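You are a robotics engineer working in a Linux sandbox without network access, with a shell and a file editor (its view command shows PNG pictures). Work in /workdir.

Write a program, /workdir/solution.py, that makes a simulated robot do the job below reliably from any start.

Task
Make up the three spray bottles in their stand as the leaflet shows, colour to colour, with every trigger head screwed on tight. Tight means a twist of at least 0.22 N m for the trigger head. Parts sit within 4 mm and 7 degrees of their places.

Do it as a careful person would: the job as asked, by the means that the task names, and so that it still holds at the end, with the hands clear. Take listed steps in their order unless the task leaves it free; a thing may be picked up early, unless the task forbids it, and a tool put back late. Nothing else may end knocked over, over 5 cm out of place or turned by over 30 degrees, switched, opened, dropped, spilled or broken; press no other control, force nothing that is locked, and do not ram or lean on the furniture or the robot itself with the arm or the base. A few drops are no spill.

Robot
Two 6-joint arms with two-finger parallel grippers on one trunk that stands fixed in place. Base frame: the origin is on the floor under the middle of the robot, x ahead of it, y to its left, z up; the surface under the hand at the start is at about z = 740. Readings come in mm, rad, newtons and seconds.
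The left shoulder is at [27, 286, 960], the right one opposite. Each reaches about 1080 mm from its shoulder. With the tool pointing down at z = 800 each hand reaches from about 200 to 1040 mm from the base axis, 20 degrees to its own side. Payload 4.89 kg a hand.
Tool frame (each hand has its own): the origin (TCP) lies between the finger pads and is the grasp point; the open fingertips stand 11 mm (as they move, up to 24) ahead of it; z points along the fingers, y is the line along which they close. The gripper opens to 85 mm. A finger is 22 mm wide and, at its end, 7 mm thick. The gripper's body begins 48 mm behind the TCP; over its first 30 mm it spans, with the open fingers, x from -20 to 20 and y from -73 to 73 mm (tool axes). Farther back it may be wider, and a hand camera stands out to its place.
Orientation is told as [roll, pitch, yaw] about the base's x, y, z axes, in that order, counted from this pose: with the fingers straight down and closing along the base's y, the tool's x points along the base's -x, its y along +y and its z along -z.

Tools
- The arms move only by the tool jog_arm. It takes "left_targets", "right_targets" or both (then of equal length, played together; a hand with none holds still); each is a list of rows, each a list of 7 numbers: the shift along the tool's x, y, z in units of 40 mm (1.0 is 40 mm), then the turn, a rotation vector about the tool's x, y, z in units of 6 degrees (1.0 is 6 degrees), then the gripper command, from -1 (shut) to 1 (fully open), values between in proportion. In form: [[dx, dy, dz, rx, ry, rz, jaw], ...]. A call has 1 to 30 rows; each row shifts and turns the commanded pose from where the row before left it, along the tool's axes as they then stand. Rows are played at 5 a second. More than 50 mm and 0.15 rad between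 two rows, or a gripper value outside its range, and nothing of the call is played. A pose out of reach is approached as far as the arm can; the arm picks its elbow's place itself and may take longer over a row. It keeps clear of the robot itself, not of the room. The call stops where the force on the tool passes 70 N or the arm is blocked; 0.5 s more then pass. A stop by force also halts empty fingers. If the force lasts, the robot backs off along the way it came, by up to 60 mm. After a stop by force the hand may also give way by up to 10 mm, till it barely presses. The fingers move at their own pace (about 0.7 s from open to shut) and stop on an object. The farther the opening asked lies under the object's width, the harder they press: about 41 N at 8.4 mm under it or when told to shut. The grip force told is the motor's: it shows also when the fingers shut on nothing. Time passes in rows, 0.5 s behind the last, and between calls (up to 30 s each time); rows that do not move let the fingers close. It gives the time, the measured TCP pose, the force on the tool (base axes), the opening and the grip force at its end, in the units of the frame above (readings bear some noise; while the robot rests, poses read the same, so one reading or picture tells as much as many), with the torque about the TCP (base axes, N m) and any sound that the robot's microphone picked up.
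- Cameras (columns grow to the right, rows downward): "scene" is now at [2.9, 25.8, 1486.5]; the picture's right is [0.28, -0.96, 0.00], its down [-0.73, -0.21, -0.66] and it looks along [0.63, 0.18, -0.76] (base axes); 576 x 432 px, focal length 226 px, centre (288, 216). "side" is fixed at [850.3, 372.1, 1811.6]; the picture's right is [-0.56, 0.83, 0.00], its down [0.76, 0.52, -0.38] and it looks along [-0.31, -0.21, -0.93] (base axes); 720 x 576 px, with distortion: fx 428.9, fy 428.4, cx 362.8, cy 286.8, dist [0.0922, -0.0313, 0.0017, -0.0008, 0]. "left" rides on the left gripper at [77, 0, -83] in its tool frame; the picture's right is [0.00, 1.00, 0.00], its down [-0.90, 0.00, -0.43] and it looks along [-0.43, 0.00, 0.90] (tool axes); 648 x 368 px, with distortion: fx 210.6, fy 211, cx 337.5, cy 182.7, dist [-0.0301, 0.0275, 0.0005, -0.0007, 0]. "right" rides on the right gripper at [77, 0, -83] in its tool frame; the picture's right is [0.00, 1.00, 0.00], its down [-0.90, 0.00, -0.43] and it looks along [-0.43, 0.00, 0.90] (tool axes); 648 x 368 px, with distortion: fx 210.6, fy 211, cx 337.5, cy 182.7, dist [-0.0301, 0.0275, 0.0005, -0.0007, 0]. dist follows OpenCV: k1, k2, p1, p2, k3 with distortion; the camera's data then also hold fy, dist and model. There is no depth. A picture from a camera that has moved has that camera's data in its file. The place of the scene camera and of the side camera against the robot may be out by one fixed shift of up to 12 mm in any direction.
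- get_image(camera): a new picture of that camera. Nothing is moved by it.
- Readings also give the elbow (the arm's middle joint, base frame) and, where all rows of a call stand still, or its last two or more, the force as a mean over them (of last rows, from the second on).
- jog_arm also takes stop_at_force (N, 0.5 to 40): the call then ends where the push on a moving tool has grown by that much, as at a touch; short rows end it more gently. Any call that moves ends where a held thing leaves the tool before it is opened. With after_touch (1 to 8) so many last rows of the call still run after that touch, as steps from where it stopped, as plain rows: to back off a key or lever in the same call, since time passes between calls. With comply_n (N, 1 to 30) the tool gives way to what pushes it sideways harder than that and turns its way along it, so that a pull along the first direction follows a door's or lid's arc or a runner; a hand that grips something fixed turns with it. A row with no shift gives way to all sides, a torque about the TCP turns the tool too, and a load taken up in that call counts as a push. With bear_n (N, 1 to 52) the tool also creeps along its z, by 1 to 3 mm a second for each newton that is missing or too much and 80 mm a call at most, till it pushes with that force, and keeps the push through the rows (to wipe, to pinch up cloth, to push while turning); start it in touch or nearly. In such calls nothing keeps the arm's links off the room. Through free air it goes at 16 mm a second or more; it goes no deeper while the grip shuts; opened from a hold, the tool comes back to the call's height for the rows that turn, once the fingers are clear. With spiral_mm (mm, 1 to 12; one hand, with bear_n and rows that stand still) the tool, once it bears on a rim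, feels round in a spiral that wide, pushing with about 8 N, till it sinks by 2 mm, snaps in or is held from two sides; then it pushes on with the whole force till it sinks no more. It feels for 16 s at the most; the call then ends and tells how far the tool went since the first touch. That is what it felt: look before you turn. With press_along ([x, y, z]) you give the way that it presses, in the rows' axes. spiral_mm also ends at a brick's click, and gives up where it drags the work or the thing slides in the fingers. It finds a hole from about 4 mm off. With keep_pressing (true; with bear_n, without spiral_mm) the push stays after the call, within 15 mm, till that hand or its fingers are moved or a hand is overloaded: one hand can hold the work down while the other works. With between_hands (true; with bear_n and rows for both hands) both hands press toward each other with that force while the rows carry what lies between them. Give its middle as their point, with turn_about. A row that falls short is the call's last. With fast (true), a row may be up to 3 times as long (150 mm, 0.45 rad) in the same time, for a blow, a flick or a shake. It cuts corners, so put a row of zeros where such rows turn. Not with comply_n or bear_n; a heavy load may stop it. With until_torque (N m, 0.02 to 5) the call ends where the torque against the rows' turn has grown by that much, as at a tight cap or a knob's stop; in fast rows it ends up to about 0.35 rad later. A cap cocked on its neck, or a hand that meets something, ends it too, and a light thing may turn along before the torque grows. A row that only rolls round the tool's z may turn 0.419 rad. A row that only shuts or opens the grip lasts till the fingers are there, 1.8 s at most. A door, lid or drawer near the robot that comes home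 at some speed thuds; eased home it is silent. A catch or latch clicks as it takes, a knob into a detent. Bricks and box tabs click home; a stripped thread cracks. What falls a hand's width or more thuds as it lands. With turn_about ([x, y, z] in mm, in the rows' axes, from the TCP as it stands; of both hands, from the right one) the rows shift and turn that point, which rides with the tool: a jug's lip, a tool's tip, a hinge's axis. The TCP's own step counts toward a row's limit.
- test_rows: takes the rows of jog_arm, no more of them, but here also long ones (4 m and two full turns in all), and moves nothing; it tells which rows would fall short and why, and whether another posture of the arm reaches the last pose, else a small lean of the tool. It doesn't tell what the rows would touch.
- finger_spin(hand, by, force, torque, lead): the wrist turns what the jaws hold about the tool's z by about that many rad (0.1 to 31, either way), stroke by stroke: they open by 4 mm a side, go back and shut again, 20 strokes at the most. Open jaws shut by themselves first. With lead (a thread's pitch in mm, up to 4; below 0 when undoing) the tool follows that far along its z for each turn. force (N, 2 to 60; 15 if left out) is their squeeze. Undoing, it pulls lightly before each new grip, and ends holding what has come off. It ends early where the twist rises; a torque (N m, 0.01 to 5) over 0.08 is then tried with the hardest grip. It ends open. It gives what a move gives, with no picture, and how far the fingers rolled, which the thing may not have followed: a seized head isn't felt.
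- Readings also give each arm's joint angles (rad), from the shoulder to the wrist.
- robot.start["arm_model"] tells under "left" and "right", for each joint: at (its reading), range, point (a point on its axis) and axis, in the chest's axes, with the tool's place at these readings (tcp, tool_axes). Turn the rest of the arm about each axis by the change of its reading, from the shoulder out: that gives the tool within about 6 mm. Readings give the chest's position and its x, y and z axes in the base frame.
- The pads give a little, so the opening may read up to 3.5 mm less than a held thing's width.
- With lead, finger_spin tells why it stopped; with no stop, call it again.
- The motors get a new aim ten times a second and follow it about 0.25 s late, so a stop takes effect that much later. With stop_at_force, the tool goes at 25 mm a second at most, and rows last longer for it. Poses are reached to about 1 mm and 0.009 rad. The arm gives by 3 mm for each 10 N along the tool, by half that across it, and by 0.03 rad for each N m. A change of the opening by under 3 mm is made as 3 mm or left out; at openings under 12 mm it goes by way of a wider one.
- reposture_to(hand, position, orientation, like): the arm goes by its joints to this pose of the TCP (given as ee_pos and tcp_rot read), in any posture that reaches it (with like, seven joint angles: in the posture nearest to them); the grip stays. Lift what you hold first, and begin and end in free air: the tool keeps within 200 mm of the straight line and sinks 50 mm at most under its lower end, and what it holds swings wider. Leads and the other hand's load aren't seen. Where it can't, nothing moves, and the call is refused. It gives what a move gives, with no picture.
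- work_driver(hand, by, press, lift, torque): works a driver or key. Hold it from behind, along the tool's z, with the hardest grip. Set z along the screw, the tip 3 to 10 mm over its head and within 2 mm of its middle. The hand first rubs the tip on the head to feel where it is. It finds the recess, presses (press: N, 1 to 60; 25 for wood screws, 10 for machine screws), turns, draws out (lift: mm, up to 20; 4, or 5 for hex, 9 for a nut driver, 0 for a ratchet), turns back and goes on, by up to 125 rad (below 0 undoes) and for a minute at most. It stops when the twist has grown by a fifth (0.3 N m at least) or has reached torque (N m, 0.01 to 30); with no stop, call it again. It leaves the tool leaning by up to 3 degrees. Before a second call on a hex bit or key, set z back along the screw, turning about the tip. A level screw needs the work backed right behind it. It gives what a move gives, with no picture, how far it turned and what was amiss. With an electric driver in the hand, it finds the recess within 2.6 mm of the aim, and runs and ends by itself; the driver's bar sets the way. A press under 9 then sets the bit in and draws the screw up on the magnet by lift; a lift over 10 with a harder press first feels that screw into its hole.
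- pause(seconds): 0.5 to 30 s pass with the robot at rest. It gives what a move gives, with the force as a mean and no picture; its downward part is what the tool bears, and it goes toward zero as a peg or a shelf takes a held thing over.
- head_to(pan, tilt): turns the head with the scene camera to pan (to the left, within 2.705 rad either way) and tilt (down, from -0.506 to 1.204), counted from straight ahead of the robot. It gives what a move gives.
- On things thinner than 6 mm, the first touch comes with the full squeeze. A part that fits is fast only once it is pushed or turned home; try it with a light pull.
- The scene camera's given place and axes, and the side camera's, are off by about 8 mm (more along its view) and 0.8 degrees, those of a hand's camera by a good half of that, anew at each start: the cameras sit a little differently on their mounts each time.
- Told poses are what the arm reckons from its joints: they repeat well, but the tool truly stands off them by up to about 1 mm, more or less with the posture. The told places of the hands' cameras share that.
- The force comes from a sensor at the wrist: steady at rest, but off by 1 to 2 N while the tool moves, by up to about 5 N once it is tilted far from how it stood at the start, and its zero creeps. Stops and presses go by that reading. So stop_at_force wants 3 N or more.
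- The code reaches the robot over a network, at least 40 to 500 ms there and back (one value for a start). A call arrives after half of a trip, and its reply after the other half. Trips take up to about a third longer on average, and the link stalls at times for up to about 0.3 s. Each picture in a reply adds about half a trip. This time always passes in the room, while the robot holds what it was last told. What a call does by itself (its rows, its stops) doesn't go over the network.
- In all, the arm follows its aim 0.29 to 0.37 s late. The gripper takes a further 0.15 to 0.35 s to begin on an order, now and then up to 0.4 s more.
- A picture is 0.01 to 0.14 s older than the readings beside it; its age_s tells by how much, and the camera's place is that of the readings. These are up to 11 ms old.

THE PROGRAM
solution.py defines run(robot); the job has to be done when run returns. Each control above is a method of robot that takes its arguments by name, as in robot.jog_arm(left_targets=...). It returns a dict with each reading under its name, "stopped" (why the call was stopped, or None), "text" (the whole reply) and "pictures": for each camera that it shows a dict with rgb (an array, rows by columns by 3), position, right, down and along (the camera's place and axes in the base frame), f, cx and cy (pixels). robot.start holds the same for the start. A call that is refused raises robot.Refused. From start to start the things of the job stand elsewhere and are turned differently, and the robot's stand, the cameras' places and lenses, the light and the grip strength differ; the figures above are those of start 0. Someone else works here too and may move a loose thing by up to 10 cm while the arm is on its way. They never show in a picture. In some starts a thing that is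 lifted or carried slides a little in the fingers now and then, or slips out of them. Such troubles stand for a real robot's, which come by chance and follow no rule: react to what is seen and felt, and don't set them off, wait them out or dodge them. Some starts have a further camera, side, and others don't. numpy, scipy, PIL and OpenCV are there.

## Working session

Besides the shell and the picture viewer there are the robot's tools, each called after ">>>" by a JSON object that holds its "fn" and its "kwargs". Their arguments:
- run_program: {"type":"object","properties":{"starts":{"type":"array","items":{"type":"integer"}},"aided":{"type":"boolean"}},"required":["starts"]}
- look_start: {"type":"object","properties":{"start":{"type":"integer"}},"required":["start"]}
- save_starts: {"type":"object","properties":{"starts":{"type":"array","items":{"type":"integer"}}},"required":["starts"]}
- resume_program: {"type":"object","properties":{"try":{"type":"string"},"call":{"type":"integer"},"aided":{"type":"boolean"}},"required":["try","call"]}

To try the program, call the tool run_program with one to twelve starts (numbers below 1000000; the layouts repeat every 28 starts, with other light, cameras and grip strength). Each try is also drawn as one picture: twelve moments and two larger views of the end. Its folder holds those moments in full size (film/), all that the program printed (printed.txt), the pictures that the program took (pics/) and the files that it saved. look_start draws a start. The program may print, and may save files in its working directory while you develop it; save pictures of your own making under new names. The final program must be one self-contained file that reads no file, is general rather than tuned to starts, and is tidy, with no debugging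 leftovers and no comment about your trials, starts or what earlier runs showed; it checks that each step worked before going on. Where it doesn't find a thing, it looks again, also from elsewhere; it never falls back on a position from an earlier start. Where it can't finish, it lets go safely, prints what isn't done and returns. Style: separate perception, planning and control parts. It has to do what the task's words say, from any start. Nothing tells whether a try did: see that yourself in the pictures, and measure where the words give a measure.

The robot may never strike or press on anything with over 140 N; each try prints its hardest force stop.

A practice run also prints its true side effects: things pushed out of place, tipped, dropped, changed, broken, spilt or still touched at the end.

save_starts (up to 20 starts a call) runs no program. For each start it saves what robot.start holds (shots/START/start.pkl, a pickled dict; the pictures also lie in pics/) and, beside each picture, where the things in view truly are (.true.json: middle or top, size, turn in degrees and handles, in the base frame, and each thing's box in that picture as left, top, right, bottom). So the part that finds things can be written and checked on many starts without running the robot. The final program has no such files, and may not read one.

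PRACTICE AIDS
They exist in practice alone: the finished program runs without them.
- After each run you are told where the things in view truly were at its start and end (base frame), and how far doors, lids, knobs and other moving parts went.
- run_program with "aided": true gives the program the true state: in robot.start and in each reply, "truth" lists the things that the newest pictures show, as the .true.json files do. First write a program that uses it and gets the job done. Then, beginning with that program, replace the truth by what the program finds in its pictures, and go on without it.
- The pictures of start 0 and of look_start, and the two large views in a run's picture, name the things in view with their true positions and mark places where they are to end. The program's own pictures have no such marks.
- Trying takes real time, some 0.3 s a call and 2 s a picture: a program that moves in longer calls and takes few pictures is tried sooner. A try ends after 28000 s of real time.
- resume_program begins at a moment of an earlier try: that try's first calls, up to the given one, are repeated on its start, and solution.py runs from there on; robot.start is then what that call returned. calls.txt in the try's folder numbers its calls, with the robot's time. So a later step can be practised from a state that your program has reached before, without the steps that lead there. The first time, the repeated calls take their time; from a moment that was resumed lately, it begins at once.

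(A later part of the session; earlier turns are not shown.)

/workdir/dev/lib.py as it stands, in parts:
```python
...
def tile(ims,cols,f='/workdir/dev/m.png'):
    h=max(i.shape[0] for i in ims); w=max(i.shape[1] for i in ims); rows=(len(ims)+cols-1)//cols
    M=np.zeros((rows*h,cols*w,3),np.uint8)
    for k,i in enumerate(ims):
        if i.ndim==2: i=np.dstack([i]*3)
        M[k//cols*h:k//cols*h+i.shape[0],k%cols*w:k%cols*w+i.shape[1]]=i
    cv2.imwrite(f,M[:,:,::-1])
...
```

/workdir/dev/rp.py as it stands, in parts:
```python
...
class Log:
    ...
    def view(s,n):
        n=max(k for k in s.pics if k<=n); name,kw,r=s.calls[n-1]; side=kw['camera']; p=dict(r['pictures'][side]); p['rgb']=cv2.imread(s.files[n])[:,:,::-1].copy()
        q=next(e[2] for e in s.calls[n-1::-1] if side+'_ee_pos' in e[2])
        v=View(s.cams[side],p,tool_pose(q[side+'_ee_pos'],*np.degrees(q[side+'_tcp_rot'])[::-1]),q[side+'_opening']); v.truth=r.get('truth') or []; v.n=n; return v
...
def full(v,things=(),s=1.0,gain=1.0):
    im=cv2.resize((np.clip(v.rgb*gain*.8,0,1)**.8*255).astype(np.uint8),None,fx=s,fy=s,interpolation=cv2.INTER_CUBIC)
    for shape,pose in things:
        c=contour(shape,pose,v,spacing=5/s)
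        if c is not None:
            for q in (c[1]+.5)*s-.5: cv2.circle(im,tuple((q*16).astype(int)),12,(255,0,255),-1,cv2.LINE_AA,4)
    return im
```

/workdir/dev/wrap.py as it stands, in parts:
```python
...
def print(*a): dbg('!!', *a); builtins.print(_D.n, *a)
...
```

```bash
cd /workdir/dev && cat p5_control.py p6_job.py
```

```text
# ======================================================================================
# Control
# ======================================================================================

class Trouble(Exception):
    """A step didn't work out."""


class Arm:
    """One arm with its gripper and camera: it follows poses, and keeps its latest readings."""

    def __init__(self, robot, side):
        self.robot, self.side = robot, side
        self.kinematics = Kinematics(robot.start["arm_model"][side], np.array(robot.start["chest position"]))
        self.camera = Camera(robot.start["pictures"][side])
        self.asked = 85.0
        self.note(robot.start)

    def note(self, reply):
        place, angles, self.opening, self.force, self.torque = (
            np.array(reply[f"{self.side}_{name}"], float) for name in ("ee_pos", "tcp_rot", "opening", "ft_force", "ft_torque"))
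        self.pose = tool_pose(place, *angles[::-1] / DEG)
        self.stopped = reply.get("stopped")

    def view(self):
        picture = self.robot.get_image(camera=self.side)["pictures"][self.side]
        view = View(self.camera, picture, self.pose, float(self.opening))
        self.pose = view.tool
        return view

    def rows(self, poses):
        """The rows that lead from the present pose through these."""
        return [[*map(float, np.r_[(inverse(a) @ b)[:3, 3] / 40, rotation_between(a, b) / 6]), min(self.asked / 42.5 - 1, 1.0)]
                for a, b in zip([self.pose, *poses], poses)]

    def jog(self, poses, **options):
        self.note(self.robot.jog_arm(**{f"{self.side}_targets": self.rows(poses)}, **options))

    def can_follow(self, path):
        """Whether the robot finds this path in reach and clear of itself."""
        poses = [path[k] for k in np.unique(np.linspace(0, len(path) - 1, 30).round().astype(int))]
        try:
            return "fall short" not in self.robot.test_rows(**{f"{self.side}_targets": self.rows(poses)})["text"]
        except self.robot.Refused:
            return True

    def follow(self, path, **options):
        """Goes through these poses on straight lines. Tells whether it has arrived."""
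        poses = []
        for a, b in zip([self.pose, *path], path):
            count = int(max(np.divide(gap(a, b), (46, 8)))) + 1
            poses += [blend(a, b, (k + 1) / count) for k in range(count)]
        for first in range(0, len(poses), 30):
            batch = poses[first:first + 30]
            self.jog(batch, **options)
            if self.stopped or not self.is_at(batch[-1], 5, 2):
                return False
        return True

    def is_at(self, pose, millimetres, degrees):
        return all(np.less(gap(self.pose, pose), (millimetres, degrees)))

    def feel_to(self, goal, force=6.0):
        """Goes straight to a goal, gently at first and at last, till it touches something. Gives the way left."""
        start, length = self.pose, max(gap(self.pose, goal)[0], 0.1)
        stations = np.r_[np.arange(6, min(22, length - 10), 2.5), np.arange(max(length - 9, 1), length, 1.5), length]
        self.follow([blend(start, goal, station / length) for station in stations], stop_at_force=force)
        return gap(self.pose, goal)[0]

    def feel_round(self):
        """Presses down on a rim and searches for the hole in a small spiral."""
        down = [float(value) for value in -self.pose[2, :3]]
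        self.jog([self.pose] * 3, bear_n=6, spiral_mm=4, press_along=down)

    def rise(self, height):
        return self.follow([shift(z=height) @ self.pose])

    def set_opening(self, width):
        if width != self.asked:
            self.asked = width
            self.jog([self.pose])

    def holds(self, grip):
        return self.opening > grip.squeeze + 2.5 and abs(self.opening - grip.width) < 5

    def twist(self, axis, angle, step, **options):
        """Turns the hand about an upright axis, rising or sinking with the thread. Gives the angle turned."""
        start = self.pose
        angles = np.linspace(0, angle, int(np.ceil(abs(angle) / step)) + 1)[1:]
        self.jog([axis @ shift(z=THREAD_PITCH * a / 360) @ turn(z=a) @ inverse(axis) @ start for a in angles], **options)
        return angle / 2 + wrap(yaw_of(self.pose @ inverse(start)) - angle / 2)


# ======================================================================================
# The job
# ======================================================================================

PARKING = {"left": tool_pose((380, 760, 1150)), "right": tool_pose((380, -700, 1150))}
SURVEY = {
    "right": [(470, -330, 1080, 0, 15, 0), (580, -200, 1090, -80, 10, 0), (720, -300, 1070, 0, 5, -10),
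              (720, -60, 1070, 20, 0, 0), (560, -120, 1090, 80, 10, 0), (460, -30, 1080, 10, 15, 10),
              (540, -330, 1080, 80, 0, -10)],
    "left": [(470, 720, 1080, 10, 15, 0), (580, 660, 1090, 80, 10, 0), (700, 720, 1080, 0, 5, 10),
             (600, 560, 1080, -80, 10, 10), (740, 470, 1070, 15, 0, 0), (700, 200, 1070, 0, 5, -10),
             (560, 260, 1090, -80, 10, 0), (470, 150, 1080, 0, 15, 0), (540, 380, 1080, 80, 5, -10),
             (470, 440, 1070, 0, 15, 0)]}
THREAD_ANGLE = 733.0
TIGHTENING_TORQUE = 0.33
POCKET_PLAY = 5.0


class Job:
    """The steps of the leaflet, each checked and, where it went wrong, taken again."""

    def __init__(self, robot):
        self.arms = {side: Arm(robot, side) for side in PARKING}
        self.scene = Scene()
        self.planner = Planner(self.scene, list(self.arms.values()))
        self.working = None
        self.held = None
        self.pockets = {}
        self.tight = []
        self.thread_angle = THREAD_ANGLE

    def do(self):
        scene = self.scene
        self.survey()
        self.read_stand()
        bottles = list(scene.bottles.values())
        for parts in (bottles, scene.collars, scene.tubes, list(scene.heads.values())):
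            self.fit_all(parts)
        self.use(None)

    # ---- getting about

    def use(self, arm):
        """Makes way for this arm: the other one goes to its parking place."""
        if self.working not in (None, arm):
            self.travel(self.working, PARKING[self.working.side])
        self.working = arm

    def travel(self, arm, goal, onward=()):
        """Takes a hand, and what it holds, to a pose; only if it could also go on along the onward poses."""
        self.use(arm)
        spheres = hand_spheres(round(float(arm.opening)))
        if self.held:
            spheres = np.vstack([spheres, load_spheres(self.held.part.shape, self.held.grasp)])
        path = self.planner.route(arm, arm.pose, goal, spheres, self.held and self.held.part)
        if path is None or not arm.can_follow([*path, *onward]):
            self.planner.shun(goal)
            raise Trouble("no way there")
        if not arm.follow(path):
            self.check_hold()
            self.planner.shun(goal)
            arm.rise(25)
            raise Trouble("stopped on the way")

    # ---- looking

    def survey(self):
        """Takes pictures of the whole table with both hands' cameras, from above all that stands on it."""
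        for arm in self.arms.values():
            arm.rise(max(1110 - arm.pose[2, 3], 1))
        triplets = []
        for side, stations in SURVEY.items():
            arm, taken = self.arms[side], []
            other, = set(self.arms.values()) - {arm}
            other.follow([PARKING[other.side]])
            for station in stations:
                taken.append(self.pictures(arm, tool_pose(station[:3], *station[3:]) @ TRIPLET))
            arm.camera.calibrate([view for triplet in taken for view in triplet[:2]])
            for view in itertools.chain(*taken):
                view.settle()
            triplets += taken
            self.working = arm
        self.scene.take_in(triplets)
        self.scene.find_spots([triplet[0] for triplet in triplets])

    @staticmethod
    def pictures(arm, poses):
        views = []
        for pose in poses:
            if not arm.is_at(pose, 1.5, 0.5):
                arm.follow([pose])
            views.append(arm.view())
        return views

    def look(self, point, distance, arms=None, subject=None, toward=UP):
        """Three pictures of a point, from places next to each other."""
        for _ in range(6):
            found = self.planner.viewpoint(point, distance, arms or self.planner.arms, subject, toward)
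            if found is None:
                break
            arm, poses = found
            try:
                self.travel(arm, poses[0], poses[1:])
            except Trouble:
                continue
            arm.set_opening(85)
            return self.pictures(arm, poses)
        raise Trouble("no place to look from")

    def find(self, part, near):
        """Looks for a part that isn't where it was: first near a place, then over the rest of the table."""
        part.pose = part.seat = None
        places = sorted(block((330, 560, 790), range(-380, 800, 230), (TABLE,)), key=lambda place: np.linalg.norm(place - near))
        sights = [(np.r_[near[:2], TABLE], side) for side in ((0, 0, 1), (-1, 1, 2), (-1, -1, 2))] + [(place, UP) for place in places]
        for place, toward in sights:
            try:
                triplet = self.look(place, 340, toward=np.array(toward))
            except Trouble:
                continue
            self.scene.take_in([triplet], (place[:2] - 300, place[:2] + 300))
            if part.pose is not None:
                return
        raise LookupError(f"the {part.name} is nowhere to be seen")

    def read_stand(self):
        """Looks at the stand's long sides till its front and the colour of each pocket are plain."""
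        stand, views = self.scene.stand, []
        if stand.pose is None:
            self.find(stand, np.array([550, 150, TABLE]))
        for x, side in itertools.product((0, -90, 90), (-1, 1)):
            toward = stand.pose[:3, :3] @ (0, side, 1)
            try:
                triplet = self.look(apply(stand.pose, (x, 28 * side, 30)), 280, subject=stand, toward=toward)
            except Trouble:
                continue
            views += triplet
            self.scene.choose(stand, views, [stand.pose])
            front, colours, sureness = read_marks(stand.pose, views)
            if sureness > 3:
                break
        stand.pose, self.pockets = front, dict(zip(colours, POCKETS))

    # ---- fitting parts

    def seats(self, part):
        """What a part can still go on."""
        if part.kind == "bottle":
            return [self.scene.stand]
        taken = [other.seat for other in self.scene.parts if other.kind == part.kind]
        return [bottle for bottle in self.scene.bottles.values()
                if bottle not in taken and (part.kind != "head" or bottle.colour == part.colour)]

    def targets(self, part, seat):
        """The poses in which a part is right on its seat."""
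        x = self.pockets[part.colour] if part.kind == "bottle" else 0
        if part.kind == "head":
            yaws = [yaw_of(inverse(seat.pose) @ self.scene.stand.pose) + self.thread_angle]
        else:
            yaws = range(0, 360, 180 if part.kind == "bottle" else 30)
        return np.array([seat.pose @ shift(x, 0, SEAT_HEIGHTS[part.kind]) @ turn(z=yaw) for yaw in yaws])

    def plan(self, part, seat):
        return self.planner.next_move(part, part.pose, seat, self.targets(part, seat))

    def choose_work(self, parts):
        """The part to fit next and its seat, such that the other parts get seats that suit them too."""
        pairs = [(part, seat) for part in parts for seat in self.seats(part)]
        if parts[0].kind in ("bottle", "head"):
            return min(pairs, key=lambda pair: tilt_of(pair[0].pose) // 30)
        moves = [self.plan(*pair) for pair in pairs]
        costs = np.reshape([move.cost + 3 * (move.arm is not self.working) if move else 1e3 for move in moves], (len(parts), -1))
        rows, columns = linear_sum_assignment(costs)
        first = np.argmin(costs[rows, columns])
        return pairs[rows[first] * costs.shape[1] + columns[first]]

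    def fit_all(self, parts):
        """Puts each of three parts of a kind on its seat."""
        part = None
        for _ in range(30):
            left = [part for part in parts if part.seat is None]
            if not left:
                return
            for lost in left:
                if lost.pose is None:
                    self.find(lost, np.array([500, 150, TABLE]))
            if part not in left:
                part, seat = self.choose_work(left)
            try:
                self.advance(part, seat)
            except Trouble as trouble:
                print(f"{part.name}: {trouble}; trying again")
                self.recover()
                part = None
        raise LookupError(f"the {parts[0].kind}s could not all be fitted")

    def advance(self, part, seat):
        """Looks at a part closely, and moves it to its seat or a step toward it."""
        move = self.plan(part, seat)
        point = (part.pose @ move.grasp)[:3, 3] if move else part.middle
        for _ in range(2):
            views = self.look(point, 200, move and [move.arm], part)
            before = part.middle
            if not self.scene.look_closely(part, views):
                self.find(part, before)
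            point = part.middle
            if np.linalg.norm(point - before) < 25:
                break
        move = self.plan(part, seat)
        if move is None:
            self.planner.shun(views[0].tool)
            raise Trouble("no room to take it")
        self.pick(move, views)
        self.put(move)
        if move.seat and part.kind == "head":
            self.screw_tight(move)
        self.release(move)

    def pick(self, move, views):
        """Takes a part, after making sure on the way down that it hasn't been moved, and lifts it clear."""
        arm, part = move.arm, move.part
        grasping = part.pose @ move.grasp
        self.travel(arm, grasping @ shift(z=-STAND_OFF), [grasping, shift(*move.lift[-1]) @ grasping])
        arm.set_opening(move.grip.opening)
        try:
            for back in (32, 0):
                view = arm.view()
                if not self.scene.still_there(part, view, views):
                    raise Trouble("it isn't where it was")
                views, grasping = [*views, view], part.pose @ move.grasp
                arm.follow([grasping @ shift(z=(inverse(grasping) @ arm.pose)[2, 3])])
                if arm.feel_to(grasping @ shift(z=-back), 5) > 4:
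                    self.planner.shun(grasping)
                    raise Trouble("the hand met something")
            if arm.stopped:
                arm.follow([arm.pose @ shift(z=-1.5)])
            if not self.scene.still_there(part, arm.view(), views):
                raise Trouble("it isn't between the fingers")
            arm.set_opening(move.grip.squeeze)
            if not arm.holds(move.grip):
                self.planner.shun(grasping)
                raise Trouble("the grip failed")
        except Trouble:
            arm.set_opening(move.grip.opening)
            arm.follow([grasping @ shift(z=-STAND_OFF)])
            raise
        self.held = move
        move.origin, start = part.pose, arm.pose
        lifted = arm.follow([shift(*step) @ start for step in move.lift], stop_at_force=20)
        self.check_hold()
        if not lifted:
            self.planner.shun(grasping)
            raise Trouble("it is caught on something")

    def check_hold(self):
        move = self.held
        if move and not move.arm.holds(move.grip):
            self.held = None
            move.arm.set_opening(move.grip.opening)
            move.arm.rise(30)
            self.find(move.part, move.arm.pose[:3, 3])
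            raise Trouble("it slipped out of the fingers")

    def aim(self, move):
        """Brings the held part over its target, going by what the camera shows of both."""
        arm, part, seat = move.arm, move.part, move.seat
        hover = shift(z=move.hover) @ move.target @ move.grasp
        self.travel(arm, self.planner.peek(move, hover) if seat else hover, [hover, move.target @ move.grasp])
        views = self.pictures(arm, [arm.pose, hover] if seat else [hover])
        self.check_hold()
        grasp = held_pose(part, move.grasp, views[-1])
        if grasp is not None:
            move.grasp = grasp
        if seat:
            for view in views:
                view.hide(part.shape, view.tool @ inverse(move.grasp))
            on_seat = inverse(seat.pose) @ move.target
            if not self.scene.sight_seat(seat, views):
                raise Trouble("its seat isn't where it was")
            move.target = seat.pose @ on_seat
        if not arm.follow([shift(z=move.hover) @ move.target @ move.grasp], stop_at_force=10):
            raise Trouble("it can't be brought over its place")

    def put(self, move):
        """Lowers the held part till it rests on its target."""
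        arm = move.arm
        for attempt in range(3):
            self.aim(move)
            goal = shift(z=-3) @ move.target @ move.grasp
            slack = 6 if move.seat else 14
            if arm.feel_to(goal) > slack and move.seat and arm.holds(move.grip):
                arm.feel_round()
                arm.feel_to(shift(z=goal[2, 3] - arm.pose[2, 3]) @ arm.pose)
            if arm.pose[2, 3] - goal[2, 3] < slack:
                move.part.pose = arm.pose @ inverse(move.grasp)
                return
            self.check_hold()
            arm.rise(goal[2, 3] + 3 + move.hover - arm.pose[2, 3])
        raise Trouble("it doesn't go in")

    def release(self, move):
        """Lets go, draws the hand back and checks that the part has stayed."""
        arm, part = move.arm, move.part
        arm.set_opening(move.grip.opening)
        self.held = None
        arm.follow([arm.pose @ shift(z=-STAND_OFF)])
        if move.seat and not self.scene.still_there(part, arm.view(), []):
            print("UNSURE after release", part.name)
        part.seat = move.seat

    def recover(self):
        """Puts a part that is still in the hand back where it came from."""
        move = self.held
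        if move:
            move.target, move.seat = move.origin, None
            self.put(move)
            self.release(move)

    # ---- screwing

    def regrip(self, move, axis, sense):
        """Lets go of a head on its neck, turns the hand back by half a turn and takes the head again."""
        arm = move.arm
        grasping = axis @ turn(z=-180 * sense) @ inverse(axis) @ arm.pose
        arm.set_opening(move.grip.opening)
        above = shift(z=48) @ arm.pose
        arm.follow([above, axis @ turn(z=-90 * sense) @ inverse(axis) @ above, shift(z=48) @ grasping])
        if arm.feel_to(grasping) > 3:
            raise Trouble("the hand met something")
        arm.set_opening(move.grip.squeeze)
        move.grasp = turn(z=-180 * sense) @ move.grasp

    def screw_tight(self, move):
        """Turns a head down its thread, slowly at the end, till it takes the tightening torque."""
        arm, head = move.arm, move.part
        axis = shift(*head.pose[:3, 3])
        turned, running, rest = 0.0, True, arm.torque[2]
        while turned < 2 * THREAD_ANGLE:
            room = self.planner.twist_room(arm, axis, -1)
            if room < 20:
                self.regrip(move, axis, -1)
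            elif running:
                turned -= arm.twist(axis, -min(room, self.thread_angle - 30 - turned), 6, bear_n=6, until_torque=0.12)
                running = not arm.stopped and turned < self.thread_angle - 35
            else:
                missing = TIGHTENING_TORQUE - max(arm.torque[2] - rest, 0)
                if missing < 0.03:
                    break
                turned -= arm.twist(axis, -min(room, 45), 1.5, until_torque=missing)
                if arm.stopped:
                    break
        off = yaw_of(inverse(self.scene.stand.pose) @ arm.pose @ inverse(move.grasp))
        print("SCREW turned", turned, "off", off, "sunk", head.pose[2, 3] - (arm.pose @ inverse(move.grasp))[2, 3])
        arm.twist(axis, float(np.clip(-off, 0.1, 2 * POCKET_PLAY)), 1.5, until_torque=0.1)
        head.pose = arm.pose @ inverse(move.grasp)
        self.tight.append(head)


def run(robot):
    job = Job(robot)
    try:
        job.do()
    except (LookupError, Trouble) as problem:
        print("Not done:", problem)
```

```bash
cd /workdir/dev && cat wrap.py rp.py lib.py build.sh pl.py; ls /workdir /workdir/runs | head -80
```

```text
# ---- development wrapper (not part of the final program)
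import pickle, time, traceback, builtins, os, glob
np.set_printoptions(suppress=True, linewidth=200, precision=2)
_KEY = {'stand': 'bottle stand', 'collar': 'warning collar', 'tube': 'dip tube', 'head': 'trigger head', 'red': 'washroom refill bottle', 'blue': 'glass refill bottle', 'green': 'counter refill bottle'}
class _D: lines = []; log = []; truth = []; t = 0; echo = False; n = 0
def dbg(*a):
    s = '%d %.0f ' % (_D.n, _D.t) + ' '.join(str(x) for x in a); _D.lines.append(s)
    if _D.echo: builtins.print(s)
def print(*a): dbg('!!', *a); builtins.print(_D.n, *a)
class Rec:
    def __init__(s, robot):
        s.robot, s.start, s.Refused = robot, robot.start, robot.Refused
        _D.log.append(('start', {}, robot.start))
    def __getattr__(s, name):
        def call(**kw):
            try: r = getattr(s.robot, name)(**kw)
            except s.Refused as e:
                _D.log.append((name, kw, str(e))); dbg('REFUSED', name, e); raise
            q = dict(r); q['pictures'] = {k: {a: b for a, b in p.items() if a != 'rgb'} for k, p in (r.get('pictures') or {}).items()}
            _D.log.append((name, kw, q)); _D.t = r.get('t', _D.t); _D.n += 1
            if name == 'get_image': _D.truth = r.get('truth') or []
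            if name == 'test_rows' and 'fall short' in r['text']: dbg('test_rows', r['text'][:220].replace('\n', ' '))
            if name == 'jog_arm':
                side = 'left' if 'left_targets' in kw else 'right'; o = {k: v for k, v in kw.items() if 'targets' not in k and k != 'press_along'}
                if r['stopped'] or r.get('heard') or 'until_torque' in o or 'spiral_mm' in o:
                    dbg('  jog', side[0], len(kw[side + '_targets']), o, r[side + '_ee_pos'], 'yaw %.1f' % np.degrees(r[side + '_tcp_rot'][2]), 'F', r[side + '_ft_force'], 'Tz', r[side + '_ft_torque'][2], 'o', r[side + '_opening'], (r['stopped'] or '')[:110], r.get('heard') or '')
            return r
        return call
def _err(part, pose):
    T = [t for t in _D.truth if t['name'] == _KEY.get(part.kind, _KEY.get(part.colour))]
    if pose is None: return 'None'
    m = apply(pose, part.shape.middle); s = '%s y%.0f t%.0f' % (m.round(1), yaw_of(pose), tilt_of(pose))
    if T:
        t = min(T, key=lambda t: np.linalg.norm(m - t['centre'])); s += ' err %s (y%.0f t%.0f)' % ((m - t['centre']).round(1), t['yaw'], t['tilt'])
    return s
def _hook(cls, name, after=None, before=None):
    f = getattr(cls, name)
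    def g(*a, **k):
        if before: before(*a, **k)
        r = f(*a, **k)
        if after: after(r, *a, **k)
        return r
    setattr(cls, name, g)
_fit = fit; _marks = []
def fit(*a, **k):
    r = _fit(*a, **k); _marks.append(r[1]); return r
_clear = lambda *a, **k: _marks.clear()
_mk = lambda: ' '.join('%.2f' % m for m in (_marks if len(_marks) < 5 else [_marks[0], max(_marks)])) + (' (%d fits)' % len(_marks) if len(_marks) > 4 else '')
_hook(Scene, 'look_closely', lambda r, s, p, t: dbg('close', p.name, r, _mk(), _err(p, p.pose)), _clear)
_hook(Scene, 'still_there', lambda r, s, p, v, e: dbg(' still', r, _mk(), _err(p, p.pose)), _clear)
_hook(Scene, 'sight_seat', lambda r, s, p, v: dbg(' seat', p.name, r, _mk(), _err(p, p.pose)), _clear)
_hook(Scene, 'take_in', lambda r, s, *a: dbg('take_in', 'missing', [p.name for p in s.parts if p.pose is None], len(s.clutter)))
_hook(Job, 'read_stand', lambda r, s: dbg('stand', s.pockets, _err(s.scene.stand, s.scene.stand.pose)))
_hook(Job, 'pick', None, lambda s, m, v: dbg('PICK', m.part.name, m.arm.side, 'g%d L%.0f cost %.1f' % (GRIPS[m.part.kind].index(m.grip), 180 - tilt_of(m.grasp), m.cost), '->', m.seat.name if m.seat else m.target[:2, 3].round(), 'SLIDE' * (len(m.lift) > 1)))
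_hook(Job, 'put', lambda r, s, m: dbg(' put', 'o %.1f' % m.arm.opening, 'rel target', (m.part.pose[:3, 3] - m.target[:3, 3]).round(1)))
_hook(Job, 'find', None, lambda s, p, n: dbg('FIND', p.name, n.round()))
_held, _rm = held_pose, read_marks
def held_pose(part, grasp, view, *a):
    _marks.clear(); r = _held(part, grasp, view, *a)
    dbg(' held', _mk(), None if r is None else ('d', (grasp @ inverse(r))[:3, 3].round(1), rotation_between(grasp, r).round(1), _err(part, view.tool @ inverse(r)))); return r
def read_marks(*a):
    r = _rm(*a); dbg('marks', r[1], '%.1f' % r[2]); return r
_run = run
def run(robot):
    t = time.time()
    try: _run(Rec(robot))
    except Exception: print(traceback.format_exc()[-1500:])
    finally:
        builtins.print('calls', _D.n, 'robot s', round(_D.t), 'real s', round(time.time() - t))
        if not _D.echo:
            open('dbg.txt', 'w').write('\n'.join(_D.lines) + '\n'); pickle.dump(_D.log, open('log.pkl', 'wb'))
from lib import *
class Log:
    def __init__(s,run):
        s.dir=glob.glob(f'/workdir/runs/{run}*')[0]; s.log=pickle.load(open(s.dir+'/log.pkl','rb')); s.start=s.log[0][2]
        s.calls=[e for e in s.log[1:] if not isinstance(e[2],str)]
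        files=sorted((f for f in glob.glob(s.dir+'/pics/*.png') if not os.path.basename(f).startswith('000_')),key=lambda f:int(os.path.basename(f).split('_')[0]))
        s.pics=[n+1 for n,e in enumerate(s.calls) if e[0]=='get_image']; s.files=dict(zip(s.pics,files)); assert len(files)==len(s.pics),(len(files),len(s.pics))
        s.cams={k:Camera(s.start['pictures'][k]) for k in ('left','right')}; f=s.dir+'/cal.pkl'
        if os.path.exists(f):
            for k,x in pickle.load(open(f,'rb')).items(): s.cams[k].correction,s.cams[k].gain,s.cams[k].mount=x
        else:
            for k,c in s.cams.items():
                N=[n for n in s.pics if s.calls[n-1][1]['camera']==k][:3*len(SURVEY[k])]; c.calibrate([s.view(n) for i,n in enumerate(N) if i%3<2])
            pickle.dump({k:(c.correction,c.gain,c.mount) for k,c in s.cams.items()},open(f,'wb'))
    def view(s,n):
        n=max(k for k in s.pics if k<=n); name,kw,r=s.calls[n-1]; side=kw['camera']; p=dict(r['pictures'][side]); p['rgb']=cv2.imread(s.files[n])[:,:,::-1].copy()
        q=next(e[2] for e in s.calls[n-1::-1] if side+'_ee_pos' in e[2])
        v=View(s.cams[side],p,tool_pose(q[side+'_ee_pos'],*np.degrees(q[side+'_tcp_rot'])[::-1]),q[side+'_opening']); v.truth=r.get('truth') or []; v.n=n; return v
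    def views(s,a,b): return [s.view(n) for n in s.pics if a<=n<=b]
KEY = {'stand': 'bottle stand', 'collar': 'warning collar', 'tube': 'dip tube', 'head': 'trigger head', 'red': 'washroom refill bottle', 'blue': 'glass refill bottle', 'green': 'counter refill bottle'}
def true_pose(v,key,shape,near=None):
    T=[t for t in v.truth if t['name']==KEY[key]]; t=min(T,key=lambda t:np.linalg.norm(np.subtract(t['centre'],v.tool[:3,3] if near is None else near)))
    return shift(*t['centre'])@turn(z=t['yaw'])@shift(*-shape.middle)
def full(v,things=(),s=1.0,gain=1.0):
    im=cv2.resize((np.clip(v.rgb*gain*.8,0,1)**.8*255).astype(np.uint8),None,fx=s,fy=s,interpolation=cv2.INTER_CUBIC)
    for shape,pose in things:
        c=contour(shape,pose,v,spacing=5/s)
        if c is not None:
            for q in (c[1]+.5)*s-.5: cv2.circle(im,tuple((q*16).astype(int)),12,(255,0,255),-1,cv2.LINE_AA,4)
    return im
import pickle,glob,os,sys,time,json
_d=os.path.dirname(os.path.abspath(__file__))
for _f in sorted(glob.glob(_d+'/p[0-9]_*.py')): exec(compile(open(_f).read(),_f,'exec'))
np.set_printoptions(suppress=True,linewidth=200,precision=2)
def tool_of(p):
    T=np.eye(4)
    if 'tool' in p: T[:3,3],T[:3,:3]=p['tool']; return T
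    C=np.eye(4); C[:3,:3]=Rotation.from_matrix(np.column_stack([p['right'],p['down'],p['along']])).as_matrix(); C[:3,3]=p['position']
    a=unit(np.array([-0.4304,0,0.9026])); M=np.eye(4); M[:3,:3]=np.column_stack([[0,1,0],np.cross(a,[0,1,0]),a]); M[:3,3]=76.87,0,-82.87
    return C@inverse(M)
def load(run,keep=lambda p:True,cal=lambda p:p['tag'] in('cal','cal0','cal1'),redo=False):
    S=pickle.load(open(f'/workdir/runs/{run}/shots.pkl','rb')); cams={}; V=[]
    for p in S:
        c=cams.setdefault(p['cam'],None) or Camera(p); cams[p['cam']]=c
        v=View(c,p,tool_of(p),p.get('opening',85)); v.tag=p['tag']; v.p=p; V.append(v)
    f=f'/workdir/runs/{run}/cal.pkl'
    if os.path.exists(f) and not redo:
        for k,(a,b) in pickle.load(open(f,'rb')).items(): cams[k].correction,cams[k].gain=a,b; cams[k].mount=np.mean([inverse(v.tool)@v.told for v in V if v.camera is cams[k]],axis=0)
    else:
        for k,c in cams.items(): c.calibrate([v for v in V if v.camera is c and cal(v.p)])
        pickle.dump({k:(c.correction,c.gain) for k,c in cams.items()},open(f,'wb'))
    for v in V: v.settle()
    return [v for v in V if keep(v.p)]
def truth(V):
    T=[]
    for v in V:
        for t in v.p.get('truth') or []:
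            if 'centre' in t and not any(t['name']==u['name'] and np.linalg.norm(np.subtract(t['centre'],u['centre']))<8 for u in T): T.append(t)
    return T
def tile(ims,cols,f='/workdir/dev/m.png'):
    h=max(i.shape[0] for i in ims); w=max(i.shape[1] for i in ims); rows=(len(ims)+cols-1)//cols
    M=np.zeros((rows*h,cols*w,3),np.uint8)
    for k,i in enumerate(ims):
        if i.ndim==2: i=np.dstack([i]*3)
        M[k//cols*h:k//cols*h+i.shape[0],k%cols*w:k%cols*w+i.shape[1]]=i
    cv2.imwrite(f,M[:,:,::-1])
RUNS=sorted(os.path.basename(r) for r in glob.glob('/workdir/runs/012_*'))
def crop(v,things,centre,half,s=4,gain=1.0):
    px=v.project(np.array(centre,float))[0]; o=np.round(px-half).astype(int)
    M=np.array([[s,0,-s*(o[0]-.5)-.5],[0,s,-s*(o[1]-.5)-.5]],float)
    im=cv2.warpAffine((np.clip(v.rgb*gain*.8,0,1)**.8*255).astype(np.uint8),M,(int(2*half*s),)*2,flags=cv2.INTER_CUBIC)
    for shape,pose in things:
        c=contour(shape,pose,v,spacing=8/s)
        if c is None: continue
        for q in c[1]@M[:,:2].T+M[:,2]: cv2.circle(im,tuple((q*16).astype(int)),12,(255,0,255),-1,cv2.LINE_AA,4)
    return im
def show(shape,pose,V,n=5,size=300,gain=1.0,fill=1.15):
    c=apply(pose,shape.middle); out=[]
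    for v in nearest_views(V,c,n) if n else V:
        half=max(10,int(shape.radius*fill*210/v.project(c)[1])); out.append(crop(v,[(shape,pose)],c,half,size/2/half,gain))
    return out
def pz(shape,pose): return '%s yaw %.1f tilt %.1f'%(apply(pose,shape.middle).round(1),yaw_of(pose),tilt_of(pose))
#!/bin/sh
# ./build.sh -> clean solution ; ./build.sh dev -> with recording wrapper
cd /workdir/dev; cat p[0-9]_*.py > ../solution.py; [ "$1" = dev ] && cat wrap.py >> ../solution.py
python -m py_compile ../solution.py && wc -l ../solution.py; rm -rf ../__pycache__
from lib import *
class A:
    def __init__(s,side,st):
        s.side=side; s.kinematics=Kinematics(st['arm_model'][side],np.array(st['chest position'])); s.pose=tool_pose((380,760 if side=='left' else -700,1150))
def setup(r):
    st=pickle.load(open(f'../shots/{r[9:]}/start.pkl','rb')); S=Scene(); P,S.clutter,S.spots=pickle.load(open(f'../runs/{r}/scene.pkl','rb'))
    for p,q in zip(S.parts,P): p.pose=q
    S.sift_clutter()
    return S,Planner(S,[A(s,st) for s in ('left','right')])
def md(m):
    if m is None: return 'NONE'
    k=GRIPS[m.part.kind].index(m.grip)
    return '%s g%d L%d c%.1f%s%s'%(m.arm.side[0],k,180-tilt_of(m.grasp),m.cost,' ->%s'%m.target[:2,3].round().astype(int) if not m.seat else '',' SLIDE' if len(m.lift)>1 else '')
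if __name__=='__main__':
  for r in RUNS[int(sys.argv[1])::2]:
    S,P=setup(r); print('==',r); t0=time.time()
    def do(part,seat,targets):
        o=[]; t=time.time()
        for k in range(4):
            m=P.next_move(part,part.pose,seat,np.array(targets)); o.append(md(m))
            if m is None: break
            a=m.arm; vp=P.viewpoint((part.pose@m.grasp)[:3,3],200,[a],part)
            if vp is None: o.append('NOVIEW')
            else:
                r1=P.route(a,a.pose,vp[1][0],hand_spheres(85)); r2=P.route(a,vp[1][2],part.pose@m.grasp@shift(z=-80),hand_spheres(m.grip.opening))
                hv=shift(z=m.hover)@m.target@m.grasp; pk=P.peek(m,hv)
                r3=P.route(a,shift(*m.lift[-1])@part.pose@m.grasp,pk,np.vstack([hand_spheres(m.grip.width),load_spheres(part.shape,m.grasp)]),part)
                o.append('/'.join('NOROUTE' if x is None else str(len(x)) for x in (r1,r2,r3))); a.pose=m.target@m.grasp@shift(z=-80)
            part.pose=m.target
            if m.seat: break
        part.pose=targets[0]; part.seat=seat; print(' ',part.name,' '.join(o),'%.0fs'%(time.time()-t),end=';')
    B=list(S.bottles.values())
    for b,x in zip(B,POCKETS): do(b,S.stand,[S.stand.pose@shift(x,0,13)@turn(z=a) for a in (0,180)])
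    for b,c in zip(B,S.collars): do(c,b,[b.pose@shift(z=146)@turn(z=a) for a in range(0,360,30)])
    for b,c in zip(B[::-1],sorted(S.tubes,key=lambda t:t.pose[0,3])[::-1]): do(c,b,[b.pose@shift(z=13.3)@turn(z=a) for a in range(0,360,30)])
    for b,c in zip(B,S.heads.values()): do(c,b,[b.pose@shift(z=159.7)@turn(z=13)])
    print()
/workdir:
dev
pics
runs
shots
solution.py
start0

/workdir/runs:
003_start0
004_start0
005_start0
006_start0
007_start0
008_start0
009_start0
010_start0
011_start11
011_start13
011_start16
011_start18
011_start2
011_start20
011_start23
011_start26
011_start4
011_start6
011_start8
011_start9
012_start11
012_start12
012_start19
012_start22
012_start25
012_start27
012_start4
012_start5
012_start8
012_start9
013_start0
```

```bash
cd /workdir/dev && export OMP_NUM_THREADS=1 && cat > t1.py <<'E'
from rp import *
L=Log('013')
ims=[]
for n,key in ((144,'red'),(175,'blue'),(207,'green'),(130,'red')):
    v=L.view(n); 
    print(n,[ (t['name'],t['centre'],t['size'],t['yaw'],t['tilt']) for t in v.truth if 'bottle' in t['name'] and 'stand' not in t['name']])
    ims.append(full(v,[],1.5))
tile(ims,2)
E
python t1.py; grep -n "held\|PICK" ../runs/013_start0/dbg.txt | head -30
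```

```text
144 [('washroom refill bottle', [607.0, 342.0, 887.0], [66.0, 44.0, 172.0], -92.0, 1), ('glass refill bottle', [796.0, 571.0, 826.0], [66.0, 44.0, 172.0], 160.0, 0), ('counter refill bottle', [446.0, 251.0, 826.0], [66.0, 44.0, 172.0], 86.0, 0), ('bottle board', [535.0, 510.0, 748.0], [200.0, 300.0, 16.0], -90.0, 0)]
175 [('washroom refill bottle', [606.0, 342.0, 839.0], [66.0, 44.0, 172.0], -94.0, 0), ('glass refill bottle', [604.0, 228.0, 887.0], [66.0, 44.0, 172.0], 89.0, 1), ('counter refill bottle', [446.0, 251.0, 826.0], [66.0, 44.0, 172.0], 86.0, 0), ('bottle board', [535.0, 510.0, 748.0], [200.0, 300.0, 16.0], -90.0, 0)]
207 [('washroom refill bottle', [606.0, 342.0, 839.0], [66.0, 44.0, 172.0], -94.0, 0), ('glass refill bottle', [604.0, 228.0, 839.0], [66.0, 44.0, 172.0], 93.0, 0), ('counter refill bottle', [602.0, 113.0, 887.0], [66.0, 44.0, 172.0], 88.0, 1)]
130 [('washroom refill bottle', [535.0, 555.0, 834.0], [66.0, 44.0, 172.0], -90.0, 0), ('glass refill bottle', [796.0, 571.0, 826.0], [66.0, 44.0, 172.0], 160.0, 0), ('counter refill bottle', [446.0, 251.0, 826.0], [66.0, 44.0, 172.0], 86.0, 0), ('bottle board', [535.0, 510.0, 748.0], [200.0, 300.0, 16.0], -90.0, 0), ('small toilet cleaner bottle', [716.0, 751.0, 829.0], [62.0, 40.0, 170.0], 78.0, 0)]
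6:127 152 PICK red bottle left g0 L0 cost 0.2 -> stand 
10:144 179  held 0.35 0.63 (13 fits) ('d', array([ 2.7, -1.1, -3.6]), array([-0.7, -1.6,  6.3]), '[605.8 345.3 883.1] y95 t2 err [-1.2  3.3 -3.9] (y-92 t1)')
15:157 197 PICK blue bottle left g0 L0 cost 0.3 -> stand 
19:175 229  held 0.44 0.60 (13 fits) ('d', array([-2.3,  2.2, -5.3]), array([ 0. , -1.4, -6.8]), '[600.9 223.7 882.1] y82 t1 err [-3.1 -4.3 -4.9] (y89 t1)')
24:190 253 PICK green bottle right g0 L0 cost 0.1 -> stand 
28:207 276  held 0.30 0.50 (13 fits) ('d', array([ 2.8,  1.4, -1.8]), array([-0.1,  0.6,  9.2]), '[601.2 114.2 885.1] y98 t1 err [-0.8  1.2 -1.9] (y88 t1)')
36:223 309 PICK collar right g0 L0 cost 0.2 -> blue bottle 
40:240 337  held 0.36 0.46 (13 fits) ('d', array([-2.3, -3.6,  1.5]), array([  0.1, -11.9,  -0.2]), '[599.8 223.4 941.6] y-31 t13 err [-4.2 -2.6  1.6] (y116 t0)')
45:250 363  held 0.00 0.21 (13 fits) ('d', array([4. , 7.1, 2.8]), array([  0.2, -13.9,  -0.8]), '[611.3 232.4 943.1] y-29 t15 err [2.3 1.4 8.1] (y121 t43)')
47:252 366   jog r 14 {'stop_at_force': 6.0} [595.2, 220.3, 944.2] yaw 35.1 F [-0.7, -0.7, 2.2] Tz 0.02 o 33.6 stopped in row 4 (right hand): the held thing left the tool; the commanded pose is now the measured one 
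65:348 499 PICK collar left g0 L0 cost 0.3 -> blue bottle 
69:365 526  held 0.45 0.47 (13 fits) ('d', array([-0.2,  0.4, -0.4]), array([-0.2,  0. , -0. ]), '[604.2 226.9 940.5] y-56 t1 err [ 0.2 -1.1  1.5] (y100 t4)')
74:375 553  held 0.47 0.51 (13 fits) ('d', array([-0. ,  0.1, -0.2]), array([-0.2, -0.2, -0. ]), '[603.7 227.2 941.9] y-60 t0 err [-0.3 -0.8  1.9] (y97 t3)')
79:385 580  held 0.47 0.53 (13 fits) ('d', array([-0.1, -0.1, -0.2]), array([-0.2, -0.5, -0. ]), '[603.5 227.5 943. ] y-61 t0 err [-0.5 -0.5  2. ] (y97 t3)')
85:393 608  held 0.45 0.55 (13 fits) ('d', array([-3. ,  5.2,  6.6]), array([-0. , -5.4, -0.4]), '[426.6 626.4 785.9] y-6 t9 err [-2.4  7.4  6.9] (y153 t14)')
89:405 652 PICK collar left g0 L0 cost 0.2 -> blue bottle 
93:422 677  held 0.59 0.59 (13 fits) ('d', array([-0.1,  0.2, -0.1]), array([-0. , -0.3,  0. ]), '[603.1 227.  944.3] y-1 t0 err [-0.9 -1.   1.3] (y-168 t0)')
98:432 704  held 0.60 0.60 (13 fits) ('d', array([ 0.1,  0. , -0.1]), array([ 0. ,  0.1, -0. ]), '[604.9 227.1 944.3] y-0 t0 err [-0.1 -0.9  1.3] (y-167 t1)')
103:442 730  held 0.60 ('d', array([ 0.1,  0. , -0.1]), array([-0. , -0.1,  0. ]), '[605.6 226.6 944.5] y0 t0 err [-0.4 -1.4  1.5] (y-166 t0)')
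109:451 759  held 0.60 ('d', array([ 0.1,  0. , -0.1]), array([ 0. ,  0.3, -0. ]), '[368.3 231.9 774.1] y-7 t1 err [-0.7 -1.1  1.1] (y-173 t1)')
113:463 803 PICK collar left g0 L0 cost 0.3 -> blue bottle 
117:480 831  held 0.57 0.57 (13 fits) ('d', array([ 0.1, -0.2,  0.2]), array([-0.1,  0. ,  0. ]), '[605.7 224.6 945. ] y-90 t0 err [-0.3 -1.4  1. ] (y71 t1)')
122:490 858  held 0.56 0.58 (13 fits) ('d', array([-0.1,  0. , -0.1]), array([-0.1, -0.1, -0.1]), '[605.2 226.5 944.9] y-90 t0 err [-0.8 -1.5  0.9] (y73 t1)')
127:500 884  held 0.56 0.57 (13 fits) ('d', array([-0.1,  0.1, -0.2]), array([-0.1, -0.3, -0. ]), '[604.7 226.1 943.3] y-89 t1 err [-0.3 -0.9  1.3] (y74 t1)')
133:509 914  held 0.46 0.56 (13 fits) ('d', array([-0.1,  0.2, -0.1]), array([-0. ,  0.2, -0.1]), '[431.7 611.7 783.2] y-2 t23 err [-0.3  0.7  1.2] (y164 t24)')
137:521 958 PICK collar left g0 L0 cost 0.2 -> blue bottle 
141:538 989  held 0.38 0.50 (13 fits) ('d', array([ 0.1,  4.3, -5.8]), array([-0. ,  3.2,  0.3]), '[607.4 227.7 937.7] y-59 t4 err [ 1.4 -0.3 -0.3] (y95 t3)')
146:548 1018  held 0.54 0.54 (13 fits) ('d', array([ 0. , -0.2, -0.2]), array([-0.1, -0.1,  0. ]), '[604.2 225.6 944.5] y-59 t0 err [ 1.2 -0.4  0.5] (y96 t1)')
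149:551 1035   jog l 3 {'bear_n': 6, 'spiral_mm': 4} [598.4, 228.4, 939.9] yaw 31.0 F [0.4, 0.4, 5.3] Tz 0.01 o 32.9 stopped in row 3 (left hand): the held thing left the tool; the commanded pose is now the measured one 
165:643 1169 PICK collar left g0 L0 cost 0.2 -> red bottle 
```

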